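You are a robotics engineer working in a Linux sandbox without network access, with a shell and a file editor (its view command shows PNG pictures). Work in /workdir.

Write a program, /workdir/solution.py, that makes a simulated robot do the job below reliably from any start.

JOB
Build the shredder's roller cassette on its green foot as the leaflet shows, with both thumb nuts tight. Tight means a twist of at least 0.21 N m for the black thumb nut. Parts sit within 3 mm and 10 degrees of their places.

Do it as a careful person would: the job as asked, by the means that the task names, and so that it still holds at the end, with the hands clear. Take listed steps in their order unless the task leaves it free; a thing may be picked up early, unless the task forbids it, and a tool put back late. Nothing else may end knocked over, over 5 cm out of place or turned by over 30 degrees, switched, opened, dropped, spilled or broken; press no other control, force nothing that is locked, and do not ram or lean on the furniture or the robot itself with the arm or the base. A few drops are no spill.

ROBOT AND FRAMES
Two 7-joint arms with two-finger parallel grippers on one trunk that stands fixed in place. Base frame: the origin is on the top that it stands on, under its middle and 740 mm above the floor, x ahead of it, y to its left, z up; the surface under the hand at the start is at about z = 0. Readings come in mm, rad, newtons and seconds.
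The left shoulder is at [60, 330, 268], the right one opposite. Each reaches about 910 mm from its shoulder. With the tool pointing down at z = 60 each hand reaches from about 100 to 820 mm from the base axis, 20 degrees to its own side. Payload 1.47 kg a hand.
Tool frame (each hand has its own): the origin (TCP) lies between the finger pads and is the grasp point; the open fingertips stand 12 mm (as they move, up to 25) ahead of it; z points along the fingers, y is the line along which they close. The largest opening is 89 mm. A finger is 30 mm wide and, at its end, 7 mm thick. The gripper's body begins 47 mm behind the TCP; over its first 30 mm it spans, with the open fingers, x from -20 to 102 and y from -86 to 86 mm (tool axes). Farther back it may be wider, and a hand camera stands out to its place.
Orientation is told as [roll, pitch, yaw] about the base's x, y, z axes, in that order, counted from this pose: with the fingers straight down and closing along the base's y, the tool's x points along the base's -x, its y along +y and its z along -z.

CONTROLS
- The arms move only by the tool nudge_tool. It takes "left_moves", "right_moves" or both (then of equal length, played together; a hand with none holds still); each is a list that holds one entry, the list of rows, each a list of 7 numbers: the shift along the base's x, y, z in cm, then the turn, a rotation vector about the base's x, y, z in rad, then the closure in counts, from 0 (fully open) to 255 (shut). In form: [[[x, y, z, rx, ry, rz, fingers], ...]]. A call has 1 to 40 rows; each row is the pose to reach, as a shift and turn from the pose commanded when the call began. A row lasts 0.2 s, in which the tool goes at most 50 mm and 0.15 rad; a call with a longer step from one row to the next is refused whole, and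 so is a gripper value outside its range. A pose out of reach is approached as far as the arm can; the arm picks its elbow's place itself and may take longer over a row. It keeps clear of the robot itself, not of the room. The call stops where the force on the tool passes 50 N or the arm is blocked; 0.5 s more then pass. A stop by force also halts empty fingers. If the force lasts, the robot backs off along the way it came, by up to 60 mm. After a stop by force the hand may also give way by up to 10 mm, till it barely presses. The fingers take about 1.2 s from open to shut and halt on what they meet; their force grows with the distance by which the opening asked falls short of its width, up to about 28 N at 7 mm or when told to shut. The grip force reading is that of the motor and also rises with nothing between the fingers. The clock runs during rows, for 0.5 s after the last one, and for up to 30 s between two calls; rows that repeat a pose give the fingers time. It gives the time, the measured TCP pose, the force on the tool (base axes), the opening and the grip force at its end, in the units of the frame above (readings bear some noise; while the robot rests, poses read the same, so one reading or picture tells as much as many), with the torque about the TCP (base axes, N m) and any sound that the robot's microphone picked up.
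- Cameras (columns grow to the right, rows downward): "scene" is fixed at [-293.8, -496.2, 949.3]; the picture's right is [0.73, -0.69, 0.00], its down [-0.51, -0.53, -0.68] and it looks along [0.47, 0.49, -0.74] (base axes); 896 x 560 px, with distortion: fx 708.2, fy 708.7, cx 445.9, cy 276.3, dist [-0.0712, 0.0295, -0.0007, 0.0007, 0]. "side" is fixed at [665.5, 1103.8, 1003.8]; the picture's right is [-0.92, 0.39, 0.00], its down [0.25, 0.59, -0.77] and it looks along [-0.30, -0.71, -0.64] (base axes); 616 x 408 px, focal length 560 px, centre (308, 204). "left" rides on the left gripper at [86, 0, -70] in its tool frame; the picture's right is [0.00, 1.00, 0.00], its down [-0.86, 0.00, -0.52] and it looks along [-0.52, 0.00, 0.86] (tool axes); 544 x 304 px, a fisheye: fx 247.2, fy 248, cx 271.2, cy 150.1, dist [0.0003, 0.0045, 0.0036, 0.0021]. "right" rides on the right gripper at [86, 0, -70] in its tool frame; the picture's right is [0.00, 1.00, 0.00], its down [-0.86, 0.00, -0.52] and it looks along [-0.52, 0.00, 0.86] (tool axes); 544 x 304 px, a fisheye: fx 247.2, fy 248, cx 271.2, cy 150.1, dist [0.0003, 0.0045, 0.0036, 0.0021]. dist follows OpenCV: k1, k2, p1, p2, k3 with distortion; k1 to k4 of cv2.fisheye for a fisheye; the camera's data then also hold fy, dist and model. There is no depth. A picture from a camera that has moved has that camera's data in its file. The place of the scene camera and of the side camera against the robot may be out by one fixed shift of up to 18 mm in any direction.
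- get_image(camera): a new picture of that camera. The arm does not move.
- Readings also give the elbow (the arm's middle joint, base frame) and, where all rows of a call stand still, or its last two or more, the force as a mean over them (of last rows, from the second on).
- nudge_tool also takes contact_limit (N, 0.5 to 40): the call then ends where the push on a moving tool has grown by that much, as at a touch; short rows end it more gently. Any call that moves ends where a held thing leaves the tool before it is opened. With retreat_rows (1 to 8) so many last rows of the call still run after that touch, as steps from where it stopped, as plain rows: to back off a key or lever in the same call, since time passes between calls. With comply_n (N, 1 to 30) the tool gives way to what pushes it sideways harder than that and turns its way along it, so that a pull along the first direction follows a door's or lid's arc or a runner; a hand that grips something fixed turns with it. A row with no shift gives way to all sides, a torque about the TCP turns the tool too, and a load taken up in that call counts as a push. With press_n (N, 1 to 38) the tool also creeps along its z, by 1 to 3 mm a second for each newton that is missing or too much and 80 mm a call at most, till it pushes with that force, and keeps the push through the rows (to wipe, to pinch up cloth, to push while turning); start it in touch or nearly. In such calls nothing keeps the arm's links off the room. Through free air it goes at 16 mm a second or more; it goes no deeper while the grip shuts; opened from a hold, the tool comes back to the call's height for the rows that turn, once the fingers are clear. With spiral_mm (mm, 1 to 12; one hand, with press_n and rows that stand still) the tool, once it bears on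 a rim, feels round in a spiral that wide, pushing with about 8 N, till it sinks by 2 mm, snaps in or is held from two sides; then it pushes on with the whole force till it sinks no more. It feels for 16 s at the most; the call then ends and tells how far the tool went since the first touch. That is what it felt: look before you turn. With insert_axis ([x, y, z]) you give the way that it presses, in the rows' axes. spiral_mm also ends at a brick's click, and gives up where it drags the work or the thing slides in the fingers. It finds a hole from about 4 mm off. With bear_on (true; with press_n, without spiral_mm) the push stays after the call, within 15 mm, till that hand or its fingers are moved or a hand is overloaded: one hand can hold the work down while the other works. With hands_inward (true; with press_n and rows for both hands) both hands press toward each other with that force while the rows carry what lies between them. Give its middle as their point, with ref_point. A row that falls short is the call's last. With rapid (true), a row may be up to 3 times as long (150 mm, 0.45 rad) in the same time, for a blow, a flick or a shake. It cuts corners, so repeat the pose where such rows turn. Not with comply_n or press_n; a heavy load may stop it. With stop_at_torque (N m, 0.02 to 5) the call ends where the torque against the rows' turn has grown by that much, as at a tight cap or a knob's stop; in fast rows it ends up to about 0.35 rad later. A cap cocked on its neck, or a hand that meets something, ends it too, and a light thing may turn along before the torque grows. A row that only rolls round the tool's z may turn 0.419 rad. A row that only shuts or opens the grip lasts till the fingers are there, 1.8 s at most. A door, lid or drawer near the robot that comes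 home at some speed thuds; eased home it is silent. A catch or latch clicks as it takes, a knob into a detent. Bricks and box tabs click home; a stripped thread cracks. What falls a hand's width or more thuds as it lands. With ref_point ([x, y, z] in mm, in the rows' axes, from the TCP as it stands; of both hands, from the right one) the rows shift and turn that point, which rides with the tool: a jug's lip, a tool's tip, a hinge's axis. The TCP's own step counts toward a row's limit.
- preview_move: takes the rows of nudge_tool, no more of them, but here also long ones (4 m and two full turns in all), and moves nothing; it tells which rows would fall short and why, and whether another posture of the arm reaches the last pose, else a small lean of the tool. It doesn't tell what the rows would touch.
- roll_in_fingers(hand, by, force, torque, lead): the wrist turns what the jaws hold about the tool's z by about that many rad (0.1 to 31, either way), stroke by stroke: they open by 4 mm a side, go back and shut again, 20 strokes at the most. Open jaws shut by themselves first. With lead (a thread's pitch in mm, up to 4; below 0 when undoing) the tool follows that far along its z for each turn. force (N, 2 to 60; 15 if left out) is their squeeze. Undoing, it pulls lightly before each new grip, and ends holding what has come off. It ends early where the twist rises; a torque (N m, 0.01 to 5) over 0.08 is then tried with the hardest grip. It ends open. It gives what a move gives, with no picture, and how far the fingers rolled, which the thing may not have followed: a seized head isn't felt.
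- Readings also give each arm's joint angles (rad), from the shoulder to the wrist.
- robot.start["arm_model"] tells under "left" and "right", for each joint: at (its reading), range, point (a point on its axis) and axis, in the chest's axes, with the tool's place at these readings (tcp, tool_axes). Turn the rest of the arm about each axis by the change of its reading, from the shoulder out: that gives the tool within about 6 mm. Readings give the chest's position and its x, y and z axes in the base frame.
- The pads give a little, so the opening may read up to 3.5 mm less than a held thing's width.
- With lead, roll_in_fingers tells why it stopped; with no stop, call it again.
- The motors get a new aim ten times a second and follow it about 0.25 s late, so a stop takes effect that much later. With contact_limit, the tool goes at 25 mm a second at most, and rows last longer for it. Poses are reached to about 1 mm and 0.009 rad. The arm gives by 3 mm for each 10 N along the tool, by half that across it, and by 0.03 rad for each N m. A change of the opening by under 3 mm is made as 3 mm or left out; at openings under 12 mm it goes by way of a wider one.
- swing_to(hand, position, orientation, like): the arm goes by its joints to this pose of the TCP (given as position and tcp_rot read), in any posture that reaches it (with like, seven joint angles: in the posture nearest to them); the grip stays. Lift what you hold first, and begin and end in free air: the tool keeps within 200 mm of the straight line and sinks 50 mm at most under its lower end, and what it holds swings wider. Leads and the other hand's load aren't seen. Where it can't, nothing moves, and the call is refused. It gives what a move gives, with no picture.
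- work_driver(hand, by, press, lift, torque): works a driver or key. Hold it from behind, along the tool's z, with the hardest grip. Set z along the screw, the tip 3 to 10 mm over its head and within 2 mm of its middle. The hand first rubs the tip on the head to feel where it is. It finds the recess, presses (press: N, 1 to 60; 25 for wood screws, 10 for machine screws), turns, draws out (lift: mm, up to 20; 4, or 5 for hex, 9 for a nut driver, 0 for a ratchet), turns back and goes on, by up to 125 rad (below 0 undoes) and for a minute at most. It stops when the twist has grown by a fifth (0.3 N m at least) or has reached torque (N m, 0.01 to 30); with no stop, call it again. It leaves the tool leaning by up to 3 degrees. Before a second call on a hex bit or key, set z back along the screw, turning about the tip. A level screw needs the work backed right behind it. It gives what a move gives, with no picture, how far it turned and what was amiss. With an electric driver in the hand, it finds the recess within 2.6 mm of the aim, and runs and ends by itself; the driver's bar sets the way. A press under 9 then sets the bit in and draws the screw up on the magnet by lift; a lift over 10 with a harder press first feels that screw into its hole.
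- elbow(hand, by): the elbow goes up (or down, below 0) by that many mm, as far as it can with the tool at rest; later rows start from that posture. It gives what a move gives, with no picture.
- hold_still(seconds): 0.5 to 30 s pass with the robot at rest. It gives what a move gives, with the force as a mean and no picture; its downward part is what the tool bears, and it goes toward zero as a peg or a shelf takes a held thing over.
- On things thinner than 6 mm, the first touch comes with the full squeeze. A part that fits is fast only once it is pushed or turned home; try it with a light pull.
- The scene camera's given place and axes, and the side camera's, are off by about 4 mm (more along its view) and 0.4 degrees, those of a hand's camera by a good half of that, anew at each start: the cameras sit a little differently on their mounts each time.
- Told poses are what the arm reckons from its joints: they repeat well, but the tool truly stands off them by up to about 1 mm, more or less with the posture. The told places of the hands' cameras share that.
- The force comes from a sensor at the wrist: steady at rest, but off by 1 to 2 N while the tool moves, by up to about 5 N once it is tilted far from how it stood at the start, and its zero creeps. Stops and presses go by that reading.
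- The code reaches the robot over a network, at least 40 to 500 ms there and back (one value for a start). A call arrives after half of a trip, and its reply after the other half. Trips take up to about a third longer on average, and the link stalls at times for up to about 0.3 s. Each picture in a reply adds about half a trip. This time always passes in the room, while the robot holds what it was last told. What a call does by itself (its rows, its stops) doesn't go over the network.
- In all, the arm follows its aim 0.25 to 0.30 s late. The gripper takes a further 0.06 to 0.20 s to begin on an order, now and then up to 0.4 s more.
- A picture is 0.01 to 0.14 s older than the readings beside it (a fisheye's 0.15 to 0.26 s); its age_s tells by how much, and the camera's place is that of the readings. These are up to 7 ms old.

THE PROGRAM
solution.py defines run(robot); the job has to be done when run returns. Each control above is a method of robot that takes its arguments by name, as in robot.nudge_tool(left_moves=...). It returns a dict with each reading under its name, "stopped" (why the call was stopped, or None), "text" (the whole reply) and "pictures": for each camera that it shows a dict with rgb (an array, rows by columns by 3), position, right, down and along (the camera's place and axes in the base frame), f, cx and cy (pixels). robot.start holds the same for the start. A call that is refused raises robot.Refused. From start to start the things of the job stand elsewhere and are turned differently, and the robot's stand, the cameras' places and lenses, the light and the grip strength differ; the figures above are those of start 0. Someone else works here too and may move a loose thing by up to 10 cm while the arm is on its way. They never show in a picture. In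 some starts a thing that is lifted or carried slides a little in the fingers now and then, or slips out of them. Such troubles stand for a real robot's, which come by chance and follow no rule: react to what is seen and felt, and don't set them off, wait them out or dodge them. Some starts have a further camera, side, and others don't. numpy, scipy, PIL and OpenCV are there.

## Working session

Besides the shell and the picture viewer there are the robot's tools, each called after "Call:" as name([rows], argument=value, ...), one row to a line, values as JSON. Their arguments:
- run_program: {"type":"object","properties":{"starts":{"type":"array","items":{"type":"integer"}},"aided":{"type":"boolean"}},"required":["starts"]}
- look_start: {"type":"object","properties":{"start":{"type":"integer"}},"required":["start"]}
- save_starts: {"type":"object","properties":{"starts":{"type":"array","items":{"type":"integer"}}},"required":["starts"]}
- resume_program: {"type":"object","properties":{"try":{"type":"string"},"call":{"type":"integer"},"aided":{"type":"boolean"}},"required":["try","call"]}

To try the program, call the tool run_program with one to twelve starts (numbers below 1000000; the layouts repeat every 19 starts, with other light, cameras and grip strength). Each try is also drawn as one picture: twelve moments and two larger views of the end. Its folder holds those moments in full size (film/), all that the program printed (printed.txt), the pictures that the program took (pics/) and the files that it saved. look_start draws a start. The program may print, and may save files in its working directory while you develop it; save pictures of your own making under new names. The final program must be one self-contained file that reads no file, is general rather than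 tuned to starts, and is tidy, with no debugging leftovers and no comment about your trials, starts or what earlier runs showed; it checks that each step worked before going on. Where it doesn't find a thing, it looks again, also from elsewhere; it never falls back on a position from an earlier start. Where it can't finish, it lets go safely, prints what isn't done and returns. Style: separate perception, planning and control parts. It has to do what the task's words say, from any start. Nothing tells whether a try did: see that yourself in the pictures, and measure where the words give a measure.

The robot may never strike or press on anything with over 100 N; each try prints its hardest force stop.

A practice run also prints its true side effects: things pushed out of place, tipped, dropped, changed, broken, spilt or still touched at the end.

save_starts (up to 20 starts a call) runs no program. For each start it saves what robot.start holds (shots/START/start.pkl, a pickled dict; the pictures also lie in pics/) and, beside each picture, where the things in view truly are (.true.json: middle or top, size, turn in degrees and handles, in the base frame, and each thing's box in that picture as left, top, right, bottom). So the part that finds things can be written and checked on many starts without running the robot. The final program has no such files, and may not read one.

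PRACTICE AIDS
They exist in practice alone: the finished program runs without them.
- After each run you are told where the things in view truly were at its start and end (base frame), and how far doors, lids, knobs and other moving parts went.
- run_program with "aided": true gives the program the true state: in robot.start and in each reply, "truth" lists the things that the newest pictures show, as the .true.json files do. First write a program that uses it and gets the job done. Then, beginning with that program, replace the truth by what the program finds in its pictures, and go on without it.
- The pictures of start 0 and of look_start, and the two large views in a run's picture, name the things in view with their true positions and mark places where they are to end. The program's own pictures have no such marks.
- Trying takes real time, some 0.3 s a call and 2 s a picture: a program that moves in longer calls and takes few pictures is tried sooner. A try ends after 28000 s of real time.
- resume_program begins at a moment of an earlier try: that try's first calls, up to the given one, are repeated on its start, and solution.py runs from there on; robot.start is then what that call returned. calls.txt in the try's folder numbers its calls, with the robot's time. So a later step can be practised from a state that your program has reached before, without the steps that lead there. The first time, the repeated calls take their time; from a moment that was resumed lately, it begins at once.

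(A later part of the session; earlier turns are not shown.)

View /workdir/tmp/s0.png

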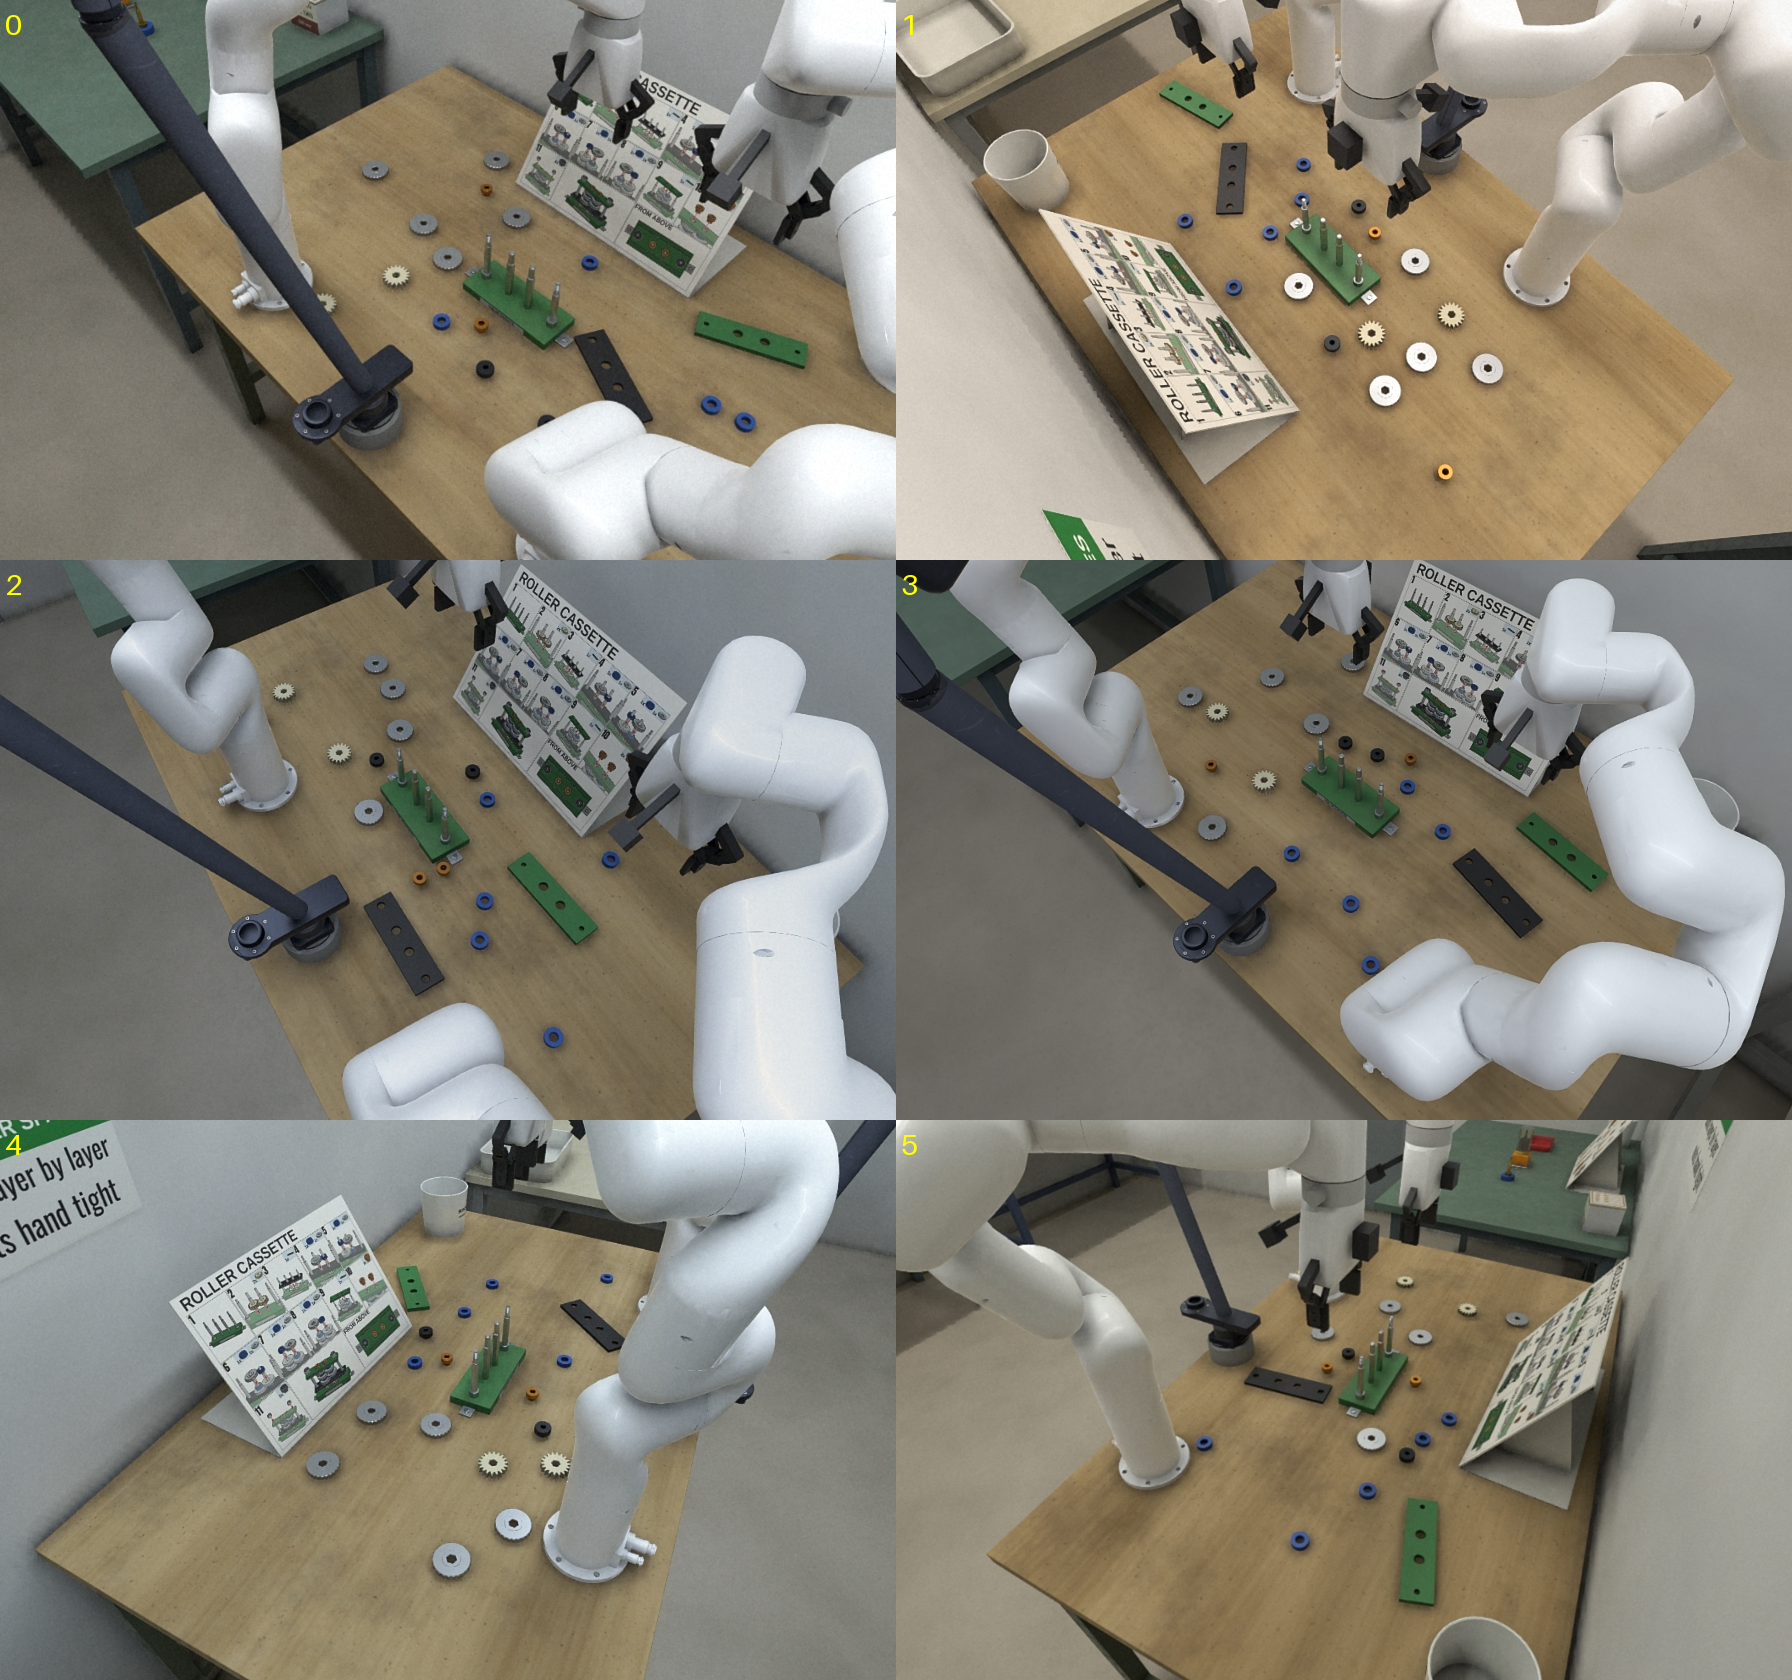

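View /workdir/tmp/s6.png

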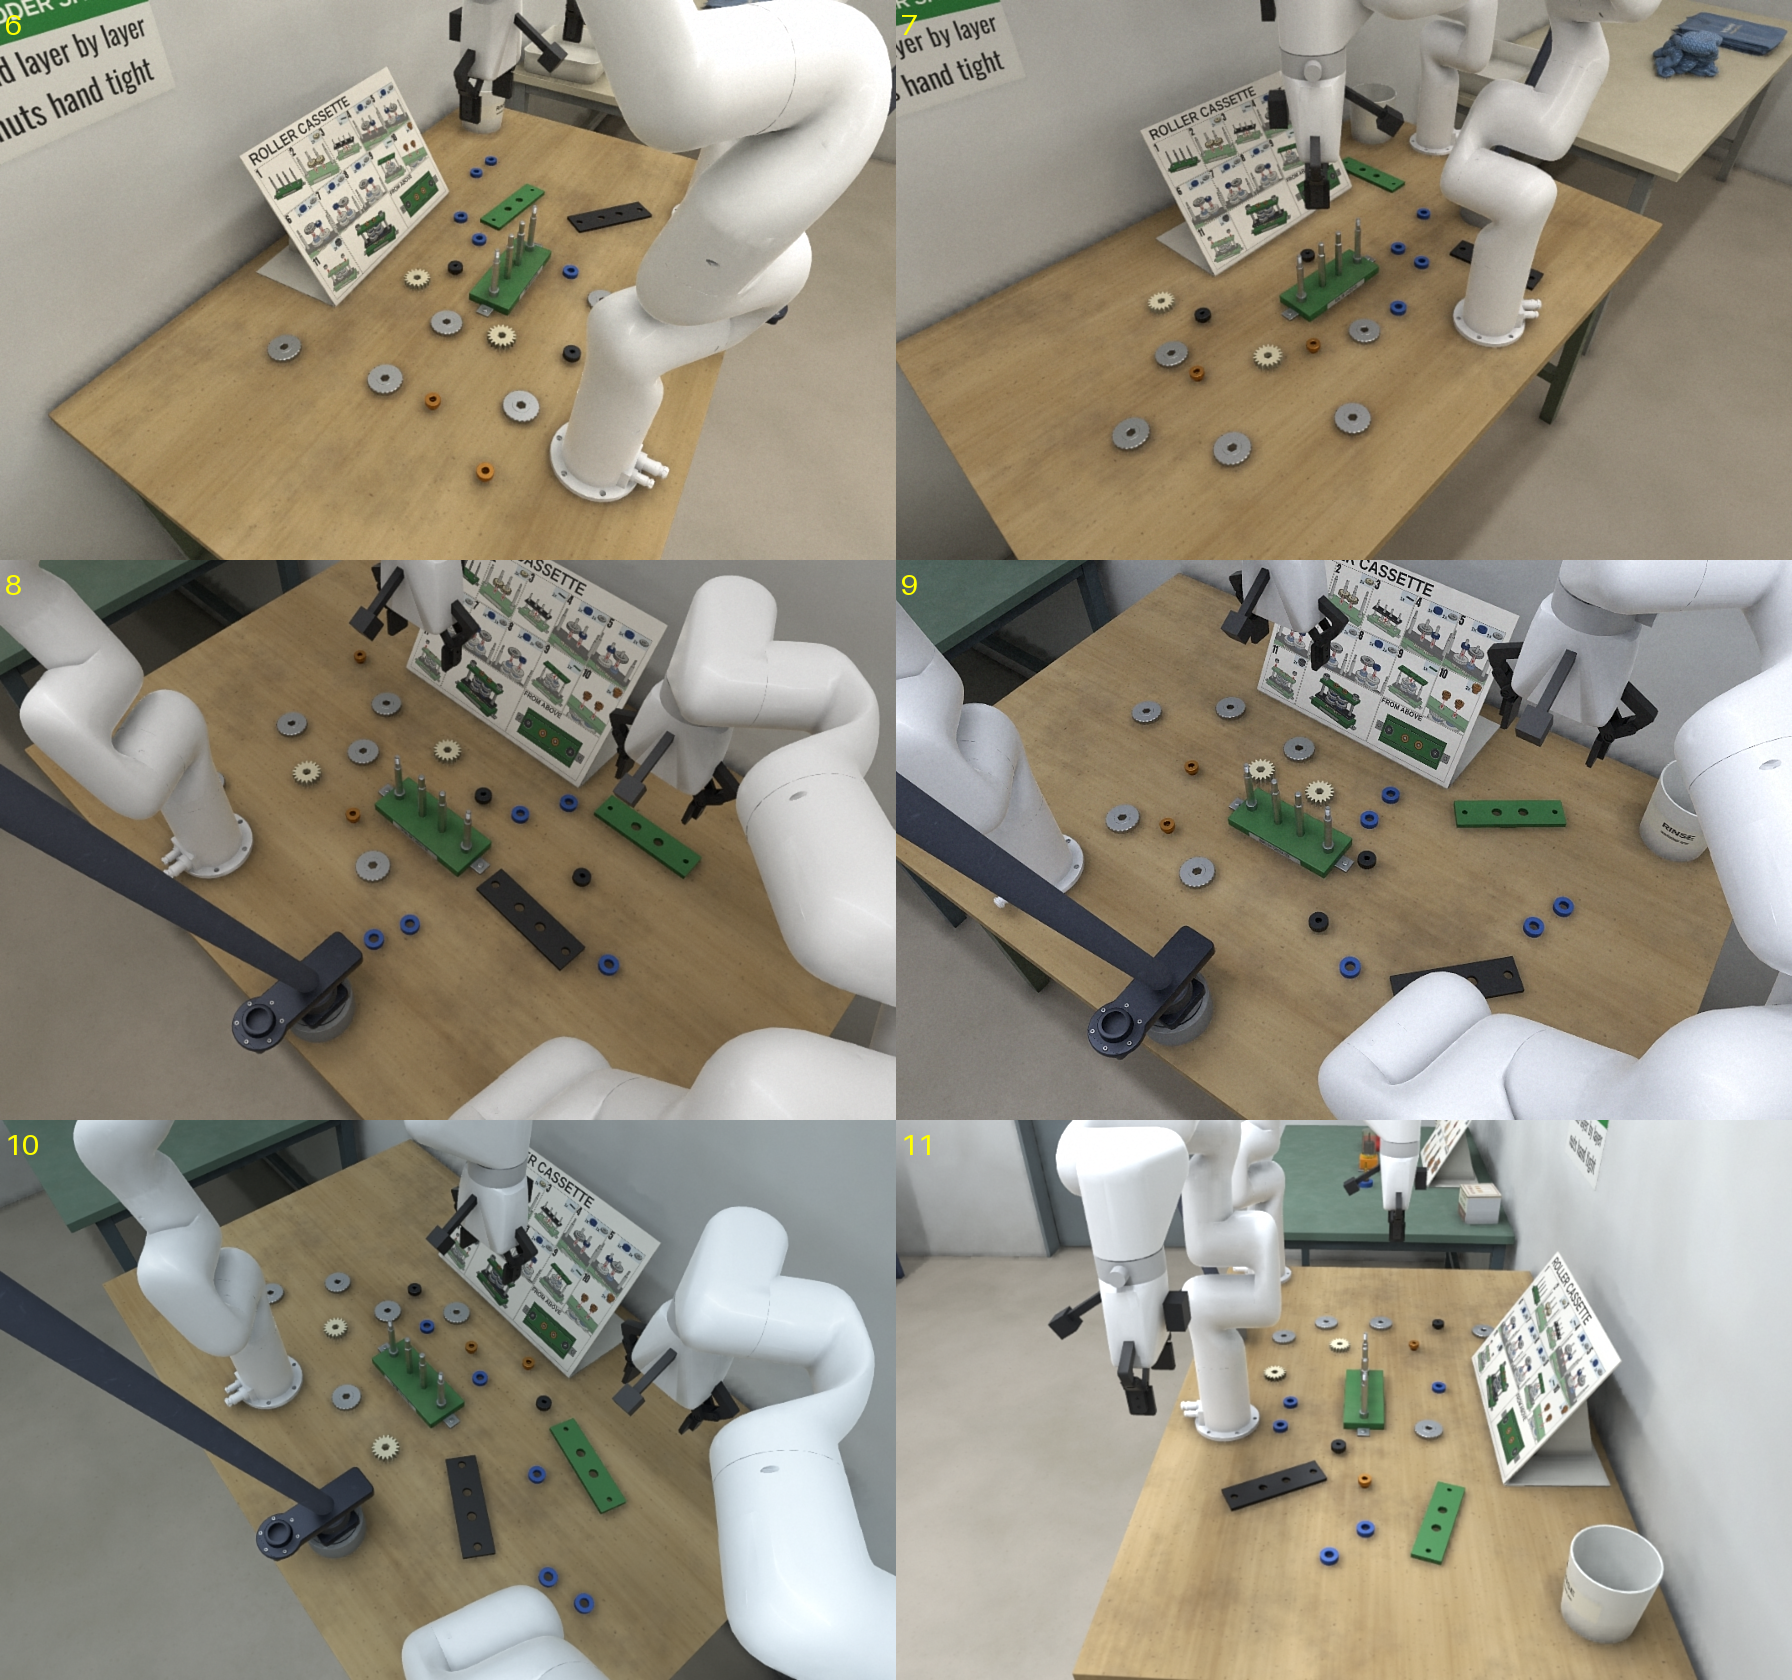

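View /workdir/tmp/s12.png

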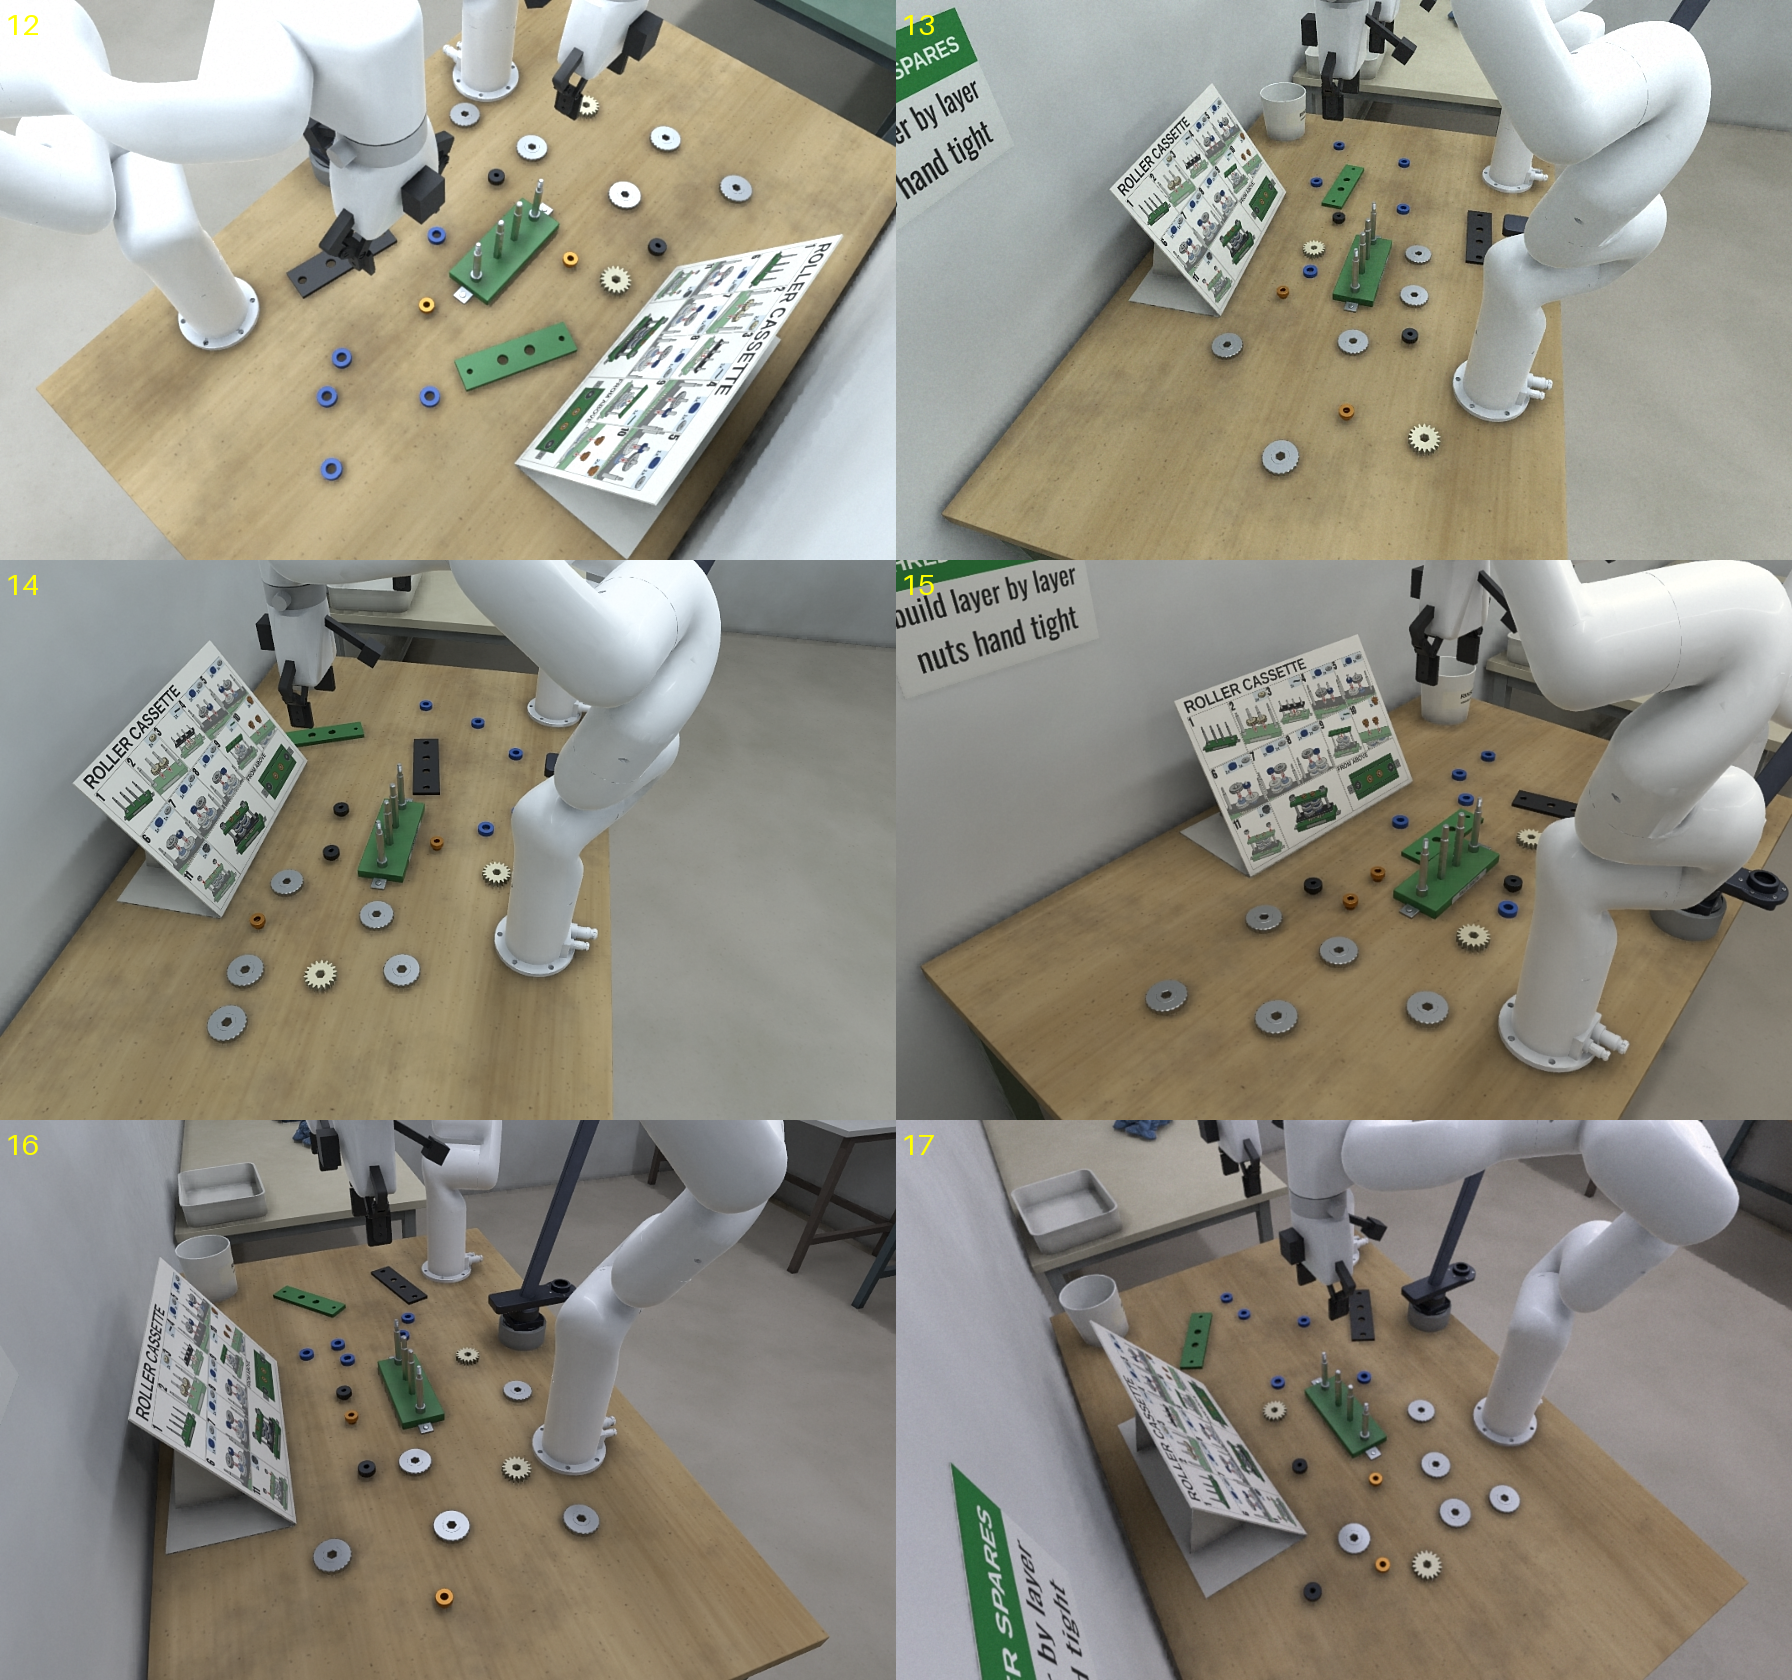

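```bash
cd /workdir; mkdir -p dev; cat > dev/cam.py <<'E'
import numpy as np, cv2, json, pickle
from PIL import Image
class Cam:
    def __init__(s, p):
        s.rgb=np.asarray(p['rgb']) if 'rgb' in p else None
        s.pos=np.array(p['position'],float)
        R=np.array([p['right'],p['down'],p['along']],float)
        u,_,vt=np.linalg.svd(R); s.R=u@vt
        s.fx=p['f']; s.fy=p.get('fy',p['f']); s.cx=p['cx']; s.cy=p['cy']
        s.model=p.get('model'); s.dist=np.array(p.get('dist',[0]*5),float)
    def project(s,P):
        q=(np.asarray(P,float)-s.pos)@s.R.T
        x,y,z=q[...,0],q[...,1],q[...,2]
        if s.model=='fisheye':
            r=np.hypot(x,y)+1e-12; t=np.arctan2(r,z); k=s.dist; t2=t*t
            d=t*(1+t2*(k[0]+t2*(k[1]+t2*(k[2]+t2*k[3]))))/r
            a,b=x*d,y*d
        else:
            a,b=x/z,y/z; k1,k2,p1,p2,k3=s.dist; r2=a*a+b*b; g=1+r2*(k1+r2*(k2+r2*k3))
            a,b=a*g+2*p1*a*b+p2*(r2+2*a*a), b*g+p1*(r2+2*b*b)+2*p2*a*b
        return np.stack([s.fx*a+s.cx,s.fy*b+s.cy],-1)
    def rays(s,uv):
        uv=np.asarray(uv,float); a=(uv[...,0]-s.cx)/s.fx; b=(uv[...,1]-s.cy)/s.fy
        if s.model=='fisheye':
            d=np.hypot(a,b)+1e-12; t=d.copy(); k=s.dist
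            for _ in range(8):
                t2=t*t; t=d/(1+t2*(k[0]+t2*(k[1]+t2*(k[2]+t2*k[3]))))
            q=np.stack([a/d*np.sin(t),b/d*np.sin(t),np.cos(t)],-1)
        else:
            k1,k2,p1,p2,k3=s.dist; x,y=a.copy(),b.copy()
            for _ in range(10):
                r2=x*x+y*y; g=1+r2*(k1+r2*(k2+r2*k3))
                x,y=(a-2*p1*x*y-p2*(r2+2*x*x))/g,(b-p1*(r2+2*y*y)-2*p2*x*y)/g
            q=np.stack([x,y,np.ones_like(x)],-1); q/=np.linalg.norm(q,axis=-1,keepdims=True)
        return q@s.R
    def plane(s,uv,z):
        r=s.rays(uv); return s.pos+r*((z-s.pos[2])/r[...,2])[...,None]
    def ortho(s,c,z,half,res,interp=cv2.INTER_CUBIC):
        hx,hy=(half,half) if np.isscalar(half) else half
        xs=c[0]+np.arange(hx,-hx-1e-6,-res); ys=c[1]+np.arange(hy,-hy-1e-6,-res)
        X,Y=np.meshgrid(xs,ys,indexing='ij'); uv=s.project(np.stack([X,Y,np.full_like(X,z)],-1)).astype(np.float32)
        return cv2.remap(s.rgb,uv[...,0],uv[...,1],interp)
def load(png):
    p=json.load(open(png[:-4]+'.json')); p['rgb']=np.array(Image.open(png).convert('RGB')); return Cam(p)
def tri(cams,uvs):
    A=np.zeros((3,3));b=np.zeros(3)
    for c,uv in zip(cams,uvs):
        r=c.rays(uv); M=np.eye(3)-np.outer(r,r); A+=M; b+=M@c.pos
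    return np.linalg.solve(A,b)
def truth(i):
    d={}
    for c in ['scene','left','right','side']:
        try:
            for t in json.load(open(f'/workdir/shots/{i}/pics/000_{c}.true.json'))['things']: d[(t['name'],tuple(t['centre']))]=t
        except FileNotFoundError: pass
    return list(d.values())
E
cd dev; python3 -c "
from cam import *
c=load('../shots/0/pics/000_scene.png')
f=lambda x,y:(300+x/4,140+y/4)
print('foot bottom',c.plane([f(655,597),f(975,840),f(1098,740)],0))
print('foot top',c.plane([f(655,573),f(975,818),f(1098,716),f(778,482)],16))
print('posts',c.plane([f(745,548),f(834,610),f(910,667),f(1005,738)],16))
print('nuts',c.plane([f(742,908),f(988,1128)],14))
g=lambda x,y:(490+x/5,50+y/5)
print('leaf',c.plane([g(130,665),g(995,1238),g(1282,980)],0))
import matplotlib
" 2>&1 | head -30
python3 -c "
from cam import *
import collections
D=collections.defaultdict(list)
for i in range(19):
    for t in truth(i): D[t['name']].append(t['centre'][:2]+[t['yaw']])
W=np.full((800,1400,3),255,np.uint8)
col={'cream gear':(200,200,0),'black gear cover':(0,0,0),'ribbed steel ring':(130,130,130),'blue spacer':(0,0,255),'green end plate':(0,160,0),'bronze bush':(230,110,0)}
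for k,v in D.items():
    v=np.array(v); print(k,v.min(0),v.max(0))
    for x,y,a in v:
        p=(int(700-y),int(750-x))
        cv2.circle(W,p,6,col[k],-1)
        if 'plate' in k or 'cover' in k:
            d=90*np.array([-np.sin(np.radians(a)),-np.cos(np.radians(a))]); cv2.line(W,tuple((p+d).astype(int)),tuple((p-d).astype(int)),col[k],1)
for y in (330,-330): cv2.circle(W,(700-y,750-60),63,(255,0,0),1)
for x in range(0,751,100): cv2.line(W,(0,750-x),(1400,750-x),(220,220,220),1)
for y in range(-600,601,100): cv2.line(W,(700-y,0),(700-y,800),(220,220,220),1)
Image.fromarray(W).save('../tmp/a.png')
"
```

```text
Traceback (most recent call last):
  File "<string>", line 11, in <module>
    import matplotlib
ModuleNotFoundError: No module named 'matplotlib'
foot bottom [[ 3.08087251e+02  9.27047580e+01  0.00000000e+00]
 [ 3.10208791e+02 -9.54662790e+01  0.00000000e+00]
 [ 3.88708313e+02 -9.66913746e+01 -1.13686838e-13]]
foot top [[307.89429828  92.93311838  16.        ]
 [308.51464634 -94.76787887  16.        ]
 [387.32097672 -95.05395442  16.        ]
 [387.88236488  94.23377924  16.        ]]
posts [[347.64683771  75.9922152   16.        ]
 [349.59903191  23.3325975   16.        ]
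 [349.51132457 -21.6083821   16.        ]
 [349.51478492 -75.59120482  16.        ]]
nuts [[ 207.75542608  -59.26173204   14.        ]
 [ 202.7471214  -194.6026805    14.        ]]
leaf [[ 592.9104556   228.34488217    0.        ]
 [ 585.94591155 -198.42908913    0.        ]
 [ 779.03499334 -201.65716712    0.        ]]
cream gear [  85. -163. -172.] [652. 532. 174.]
black gear cover [  11. -514. -119.] [361. 174. 141.]
ribbed steel ring [  85. -347. -178.] [642. 607. 173.]
blue spacer [  56. -678. -177.] [565. 295. 178.]
green end plate [ 240. -592. -119.] [613.  57. 132.]
bronze bush [ 179. -505. -176.] [559. 535. 170.]
```

View /workdir/tmp/a.png

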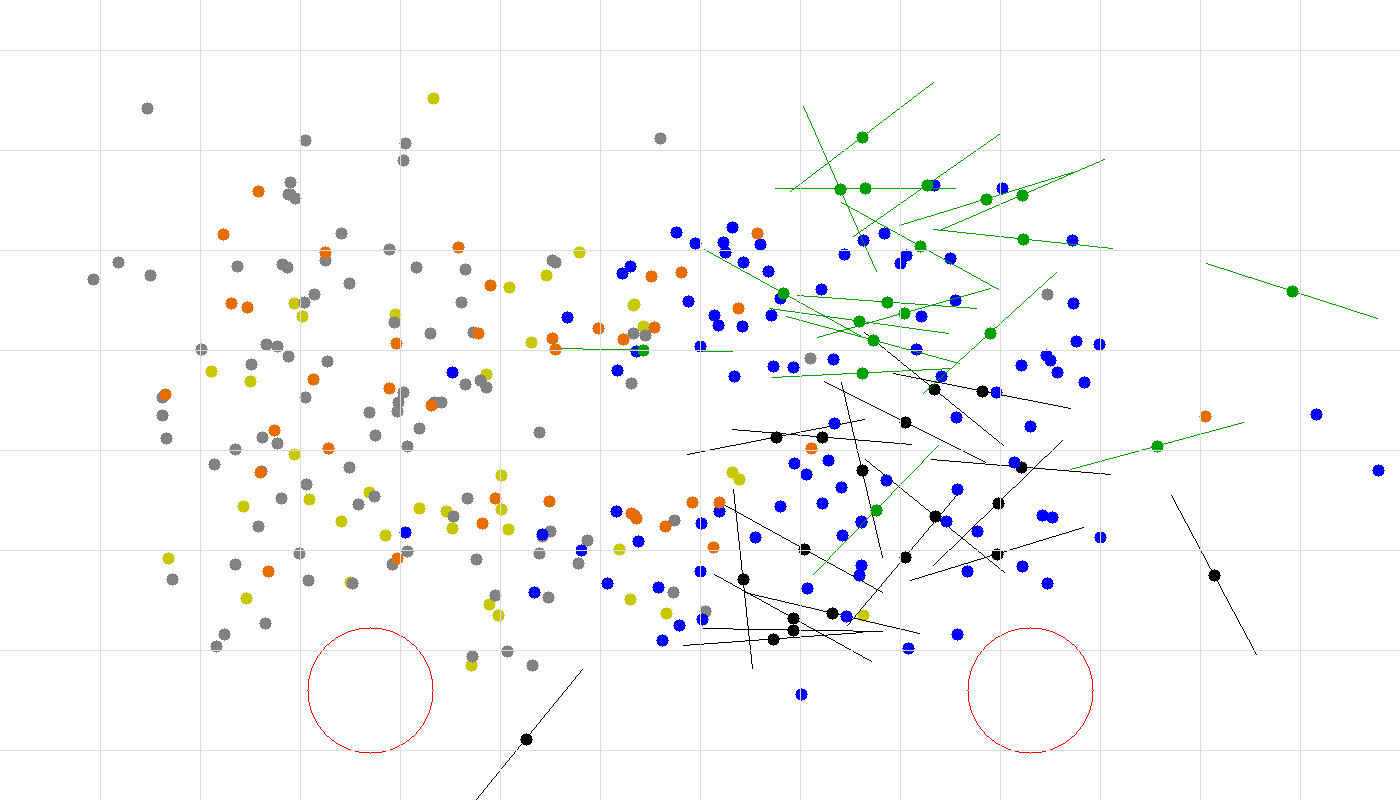

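```bash
cd /workdir; cat > dev/xlib.py <<'E'
import numpy as np
from scipy.spatial.transform import Rotation as Rot
D=np.diag([-1.,1.,-1.])
def rpy(r,p,y): return Rot.from_euler('xyz',[r,p,y])
class Arm:
    def __init__(s,robot,side):
        s.r=robot; s.side=side; s.last=robot.start; s.g=0
    @property
    def p(s): return np.array(s.last[s.side+'_position'],float)
    @property
    def R(s): return Rot.from_euler('xyz',s.last[s.side+'_tcp_rot'])
    @property
    def F(s): return np.array(s.last[s.side+'_contact_force'],float)
    def rows(s,rows,**k):
        s.last=s.r.nudge_tool(**{s.side+'_moves':[[list(map(float,r)) for r in rows]]},**k); s.g=rows[-1][6]
        return s.last
    def go(s,p=None,R=None,g=None,step=40,**k):
        p=s.p if p is None else np.array(p,float); R=s.R if R is None else R; g=s.g if g is None else g
        d=p-s.p; w=(R*s.R.inv()).as_rotvec()
        n=int(max(1,np.ceil(np.linalg.norm(d)/step),np.ceil(np.linalg.norm(w)/0.14)))
        return s.rows([[*(d*i/n/10),*(w*i/n),g] for i in range(1,n+1)],**k)
    def show(s,tag=''):
        L=s.last; a=s.side
        print(tag,'t',L['time'],L[a+'_position'],L[a+'_tcp_rot'],'F',L[a+'_contact_force'],'T',L[a+'_torque'],'op',L[a+'_opening'],L[a+'_gripper_force'],'q',L[a+'_joint angles'],L['stopped'],list(L.get('pictures',{})))
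E
cat > dev/x1.py <<'E'
def run(robot):
    print([k for k in dir(robot) if not k.startswith('_')])
    print(robot.start.get('truth'))
    L=Arm(robot,'left')
    L.go([400,0,300]); L.show(); print(L.last['text']); print(L.last.keys())
    # leaflet
    for z,x in ((230,560),(150,520),(90,490)):
        for y in (130,20,-90):
            L.go([x,y,z+10],rpy(0,-0.35,0)); L.show('leaf'); r=robot.get_image(camera='left')
    print(r['text'], r.keys())
    L.go([400,0,250],rpy(0,0,0)); L.show(); robot.get_image(camera='left')
    for p in ([350,0,200],[350,0,150],[350,50,140],[350,-50,140],[320,0,140]):
        L.go(p,rpy(0,0,0)); L.show(); robot.get_image(camera='left')
    L.go([420,0,170],rpy(0,0.54,0)); L.show(); robot.get_image(camera='left')
    L.go([400,0,200],rpy(0,0,0))
    L.go([270,0,170],rpy(0,-0.4,0)); L.show(); robot.get_image(camera='left')
    L.go([280,0,120],rpy(0,-0.6,0)); L.show(); robot.get_image(camera='left')
    L.go([280,0,250],rpy(0,0,0))
    L.go([348,259,150]); L.show(); robot.get_image(camera='left')
    L.go([348,259,60]); L.show(); robot.get_image(camera='left')
    L.go([248,192,80]); L.show(); robot.get_image(camera='left')
    L.go([248,20,120]); L.show(); robot.get_image(camera='left')
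    L.go([228,-30,70]); L.show(); robot.get_image(camera='left')
    L.go([228,-30,200])
E
cat dev/xlib.py dev/x1.py > solution.py
```

```text
(no output)
```

Call:
run_program(starts=[0], aided=true)

```text
start 0: the program ran to its end; ended at 53 s after 50 calls; force stops 0; side effects: none; picture: runs/002_start0/film.png
truly, at the start (base frame, mm): cream gear middle [85.0, 229.0, 6.0], turned -28.0 degrees; cream gear middle [221.0, 192.0, 6.0], turned 31.0 degrees; black gear cover middle [328.0, -205.0, 4.0], turned 63.0 degrees; ribbed steel ring middle [348.0, 259.0, 6.0], turned 106.0 degrees; blue spacer middle [406.0, -399.0, 6.0], turned 70.0 degrees; ribbed steel ring middle [490.0, 148.0, 6.0], turned -27.0 degrees; blue spacer middle [209.0, 62.0, 6.0], turned 166.0 degrees; ribbed steel ring middle [386.0, 449.0, 6.0], turned 128.0 degrees; blue spacer middle [498.0, -25.0, 6.0], turned 37.0 degrees; ribbed steel ring middle [318.0, 161.0, 6.0], turned 164.0 degrees; blue spacer middle [395.0, -346.0, 6.0], turned -3.0 degrees; ribbed steel ring middle [590.0, 297.0, 6.0], turned -157.0 degrees; blue spacer middle [184.0, -322.0, 6.0], turned -58.0 degrees; green end plate middle [555.0, -322.0, 5.0], turned -67.0 degrees; bronze bush middle [248.0, 8.0, 9.0], turned 155.0 degrees; bronze bush middle [503.0, 242.0, 9.0], turned 34.0 degrees
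truly, at the end (base frame, mm): cream gear middle [85.0, 229.0, 6.0], turned -28.0 degrees; cream gear middle [221.0, 192.0, 6.0], turned 31.0 degrees; black gear cover middle [328.0, -205.0, 4.0], turned 63.0 degrees; ribbed steel ring middle [348.0, 259.0, 6.0], turned 106.0 degrees; blue spacer middle [406.0, -399.0, 6.0], turned 70.0 degrees; ribbed steel ring middle [490.0, 148.0, 6.0], turned -27.0 degrees; blue spacer middle [209.0, 62.0, 6.0], turned 166.0 degrees; ribbed steel ring middle [386.0, 449.0, 6.0], turned 128.0 degrees; blue spacer middle [498.0, -25.0, 6.0], turned 37.0 degrees; ribbed steel ring middle [318.0, 161.0, 6.0], turned 164.0 degrees; blue spacer middle [395.0, -346.0, 6.0], turned -3.0 degrees; ribbed steel ring middle [590.0, 297.0, 6.0], turned -157.0 degrees; blue spacer middle [184.0, -322.0, 6.0], turned -58.0 degrees; green end plate middle [555.0, -322.0, 5.0], turned -67.0 degrees; bronze bush middle [248.0, 8.0, 9.0], turned 155.0 degrees; bronze bush middle [503.0, 242.0, 9.0], turned 34.0 degrees
0.04] op 88.7 0.1 q [0.721, 0.459, 0.124, 1.888, -0.553, 0.625, -1.885] None []
taken dict_keys(['stopped', 'text', 'taken', 'truth', 'pictures'])
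 t 22.1 [400.2, 1.5, 250.2] [-0.002, -0.004, 0.001] F [0.2, 0.2, 0.0] T [-0.03, 0.02, 0.01] op 88.7 0.0 q [0.508, -0.005, 0.262, 1.983, 0.0, 1.161, -2.372] None []
 t 23.5 [350.5, 0.1, 200.1] [0.002, -0.001, 0.002] F [-0.1, 0.4, -0.2] T [-0.07, -0.01, 0.0] op 88.7 0.1 q [0.545, -0.072, 0.302, 2.201, 0.023, 1.009, -2.307] None []
 t 24.8 [350.1, -1.1, 150.1] [0.005, 0.003, -0.007] F [0.0, 0.3, 0.2] T [-0.06, 0.0, 0.01] op 88.7 0.0 q [0.545, 0.009, 0.307, 2.271, -0.003, 0.869, -2.295] None []
 t 26.9 [349.6, 50.1, 139.9] [-0.007, 0.002, 0.002] F [-0.3, 0.3, -0.3] T [-0.05, -0.05, 0.0] op 88.7 0.1 q [0.503, -0.101, 0.26, 2.424, 0.045, 0.813, -2.409] None []
 t 29.3 [350.2, -49.5, 139.8] [0.004, -0.002, 0.002] F [-0.1, 0.1, 0.0] T [-0.02, -0.02, 0.01] op 88.7 0.1 q [0.583, 0.145, 0.344, 2.145, -0.068, 0.864, -2.171] None []
 t 31.4 [319.3, -0.5, 139.5] [-0.004, 0.004, 0.002] F [-0.2, 0.1, -0.2] T [-0.03, -0.03, 0.0] op 88.7 0.0 q [0.559, -0.044, 0.344, 2.361, 0.028, 0.82, -2.257] None []
 t 33.4 [421.0, -0.4, 170.6] [0.002, 0.536, -0.002] F [0.0, 0.8, -0.1] T [-0.1, 0.0, 0.07] op 88.7 0.0 q [0.436, 0.483, 0.202, 1.574, 0.213, 1.536, -2.562] None []
 t 36.6 [270.5, 0.5, 169.2] [-0.002, -0.407, 0.005] F [-0.1, 0.1, -0.4] T [-0.03, -0.02, -0.01] op 88.7 0.0 q [0.642, -0.328, 0.508, 2.595, -0.335, 0.689, -1.752] None []
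 t 38.0 [280.4, 0.1, 120.0] [0.002, -0.592, 0.0] F [0.1, 0.1, -0.3] T [-0.04, 0.0, 0.0] op 88.7 0.0 q [0.433, -0.197, 0.738, 2.642, -0.838, 0.567, -1.262] None []
 t 42.6 [347.5, 259.2, 149.6] [-0.004, -0.003, -0.005] F [-0.2, 0.2, -0.4] T [-0.04, -0.03, 0.01] op 88.7 0.0 q [0.438, -0.517, -0.201, 2.751, -0.122, 0.899, -2.808] None []
 t 44.1 [348.8, 259.5, 60.5] [-0.004, -0.002, -0.005] F [-0.3, 0.3, -0.2] T [-0.05, -0.05, 0.0] op 88.7 0.1 q [0.463, -0.241, -0.248, 2.854, -0.112, 0.524, -2.829] None []
 t 45.9 [247.6, 191.7, 79.6] [-0.002, -0.008, -0.005] F [-0.1, 0.1, -0.3] T [-0.02, -0.02, 0.0] op 88.7 0.1 q [0.648, -0.607, -0.012, 3.051, -0.019, 0.689, -2.494] None []
 t 48.6 [248.4, 20.5, 120.7] [-0.004, -0.005, -0.005] F [-0.3, 0.1, -0.2] T [-0.04, -0.06, 0.01] op 88.7 0.1 q [0.792, -0.197, 0.236, 2.587, 0.065, 0.744, -2.171] None []
 t 49.9 [227.8, -30.0, 69.2] [0.0, -0.003, -0.005] F [-0.2, -0.3, -0.2] T [0.02, -0.02, 0.0] op 88.7 0.0 q [0.824, 0.051, 0.309, 2.506, -0.035, 0.585, -1.984] None []
```

```bash
cd /workdir; ls runs/002_start0 runs/002_start0/pics; head -c 3500 runs/002_start0/printed.txt | cut -c1-400; head -20 runs/002_start0/calls.txt | cut -c1-200
```

```text
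runs/002_start0:
calls.txt
film
film.png
pics
printed.txt
solution.py

runs/002_start0/pics:
000_left.json
000_left.png
000_right.json
000_right.png
000_scene.json
000_scene.png
000_side.json
000_side.png
003_left.json
003_left.png
005_left.json
005_left.png
008_left.json
008_left.png
010_left.json
010_left.png
013_left.json
013_left.png
015_left.json
015_left.png
017_left.json
017_left.png
020_left.json
020_left.png
022_left.json
022_left.png
024_left.json
024_left.png
027_left.json
027_left.png
029_left.json
029_left.png
031_left.json
031_left.png
034_left.json
034_left.png
036_left.json
036_left.png
038_left.json
038_left.png
042_left.json
042_left.png
044_left.json
044_left.png
048_left.json
048_left.png
050_left.json
050_left.png
053_left.json
053_left.png
055_left.json
055_left.png
057_left.json
057_left.png
['Refused', 'start']
[{'name': 'cream gear', 'centre': [85.0, 229.0, 6.0], 'size': [49.0, 48.0, 12.0], 'yaw': -28.0, 'tilt': 0, 'foot_top_z': [0.0, 12.0]}, {'name': 'cream gear', 'centre': [221.0, 192.0, 6.0], 'size': [49.0, 48.0, 12.0], 'yaw': 31.0, 'tilt': 0, 'foot_top_z': [0.0, 12.0]}, {'name': 'black gear cover', 'centre': [328.0, -205.0, 4.0], 'size': [180.0, 54.0, 8.0], 'yaw': 63.0, 'tilt': 0, 'foot_top_z': [0.0
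 t 1.1 [399.7, 0.5, 300.1] [0.002, -0.002, 0.0] F [0.1, -0.1, 0.1] T [0.0, 0.02, 0.0] op 88.7 0.0 q [0.565, -0.021, 0.204, 1.857, 0.002, 1.306, -2.374] None []
time: 1.1
left_position: [399.7, 0.5, 300.1]
left_tcp_rot: [0.002, -0.002, 0.0]
left_contact_force: [0.1, -0.1, 0.1]
left_torque: [0.0, 0.02, 0.0]
left_opening: 88.7
left_gripper_force: 0.0
left_joint angles: [0.565, -0.021, 0.204, 1.857, 0.002, 1.306, -2.374]
left_elbow: [92.1, 297.2, 562.0]
right_position: [359.6, -291.9, 397.4]
right_tcp_rot: [0.0, 0.0, 0.0]
right_contact_force: [0.0, 0.0, 0.0]
right_torque: [0.0, 0.0, 0.0]
right_opening: 88.7
right_gripper_force: 0.0
right_joint angles: [1.307, -0.841, -0.644, 2.026, -0.48, 1.815, -2.424]
right_elbow: [41.0, -522.1, 495.0]
left joints allow a turn about the tool's z of: [0.524, -5.411]
chest position: [-0.0, -0.1, 268.2]
chest axes: [[1.0, 0.0, 0.0], [0.0, 1.0, 0.0], [0.0, 0.0, 1.0]]
dict_keys(['stopped', 'text', 'time', 'left_position', 'left_tcp_rot', 'left_contact_force', 'left_torque', 'left_opening', 'left_gripper_force', 'left_joint angles', 'left_elbow', 'right_position', 'right_tcp_rot', 'right_contact_force', 'right_torque', 'right_opening', 'right_gripper_force', 'right_joint angles', 'right_elbow', "left joints allow a turn abo
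1 1.1 s nudge_tool
2 3.0 s nudge_tool
3 3.1 s get_image
4 4.7 s nudge_tool
5 4.9 s get_image
6 6.2 s nudge_tool
7 6.4 s get_image
8 9.4 s nudge_tool
9 9.5 s get_image
10 11.7 s nudge_tool
11 11.8 s get_image
12 13.2 s nudge_tool
13 13.4 s get_image
14 16.1 s nudge_tool
15 16.3 s get_image
16 18.4 s nudge_tool
17 18.6 s get_image
18 20.2 s nudge_tool
19 20.4 s get_image
20 22.1 s nudge_tool
```

```bash
cd /workdir; cat > dev/mont.py <<'E'
import sys
from PIL import Image, ImageDraw
def mont(files,out,cols=3,scale=1.0,rot=False,crop=None):
    ims=[]
    for f in files:
        im=Image.open(f).convert('RGB') if isinstance(f,str) else Image.fromarray(f)
        if crop: im=im.crop(crop)
        if rot: im=im.rotate(180)
        if scale!=1: im=im.resize((int(im.width*scale),int(im.height*scale)),Image.LANCZOS)
        ImageDraw.Draw(im).text((3,3),f.split('/')[-1][:-4] if isinstance(f,str) else str(len(ims)),fill='red',font_size=14); ims.append(im)
    w=max(i.width for i in ims);h=max(i.height for i in ims)
    W=Image.new('RGB',(w*cols,h*((len(ims)+cols-1)//cols)))
    for k,im in enumerate(ims): W.paste(im,(w*(k%cols),h*(k//cols)))
    W.save(out)
if __name__=='__main__':
    mont(sys.argv[4:],'/workdir/tmp/a.png',int(sys.argv[1]),float(sys.argv[2]),sys.argv[3]=='r')
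E
P=runs/002_start0/pics; python3 dev/mont.py 3 1.15 r $P/0{03,05,08,10,13,15,17,20,22}_left.png; cp tmp/a.png tmp/b.png;  python3 dev/mont.py 3 1.1 r $P/0{24,27,29,31,36,38,42,44,48,50,53,57}_left.png
```

```text
(no output)
```

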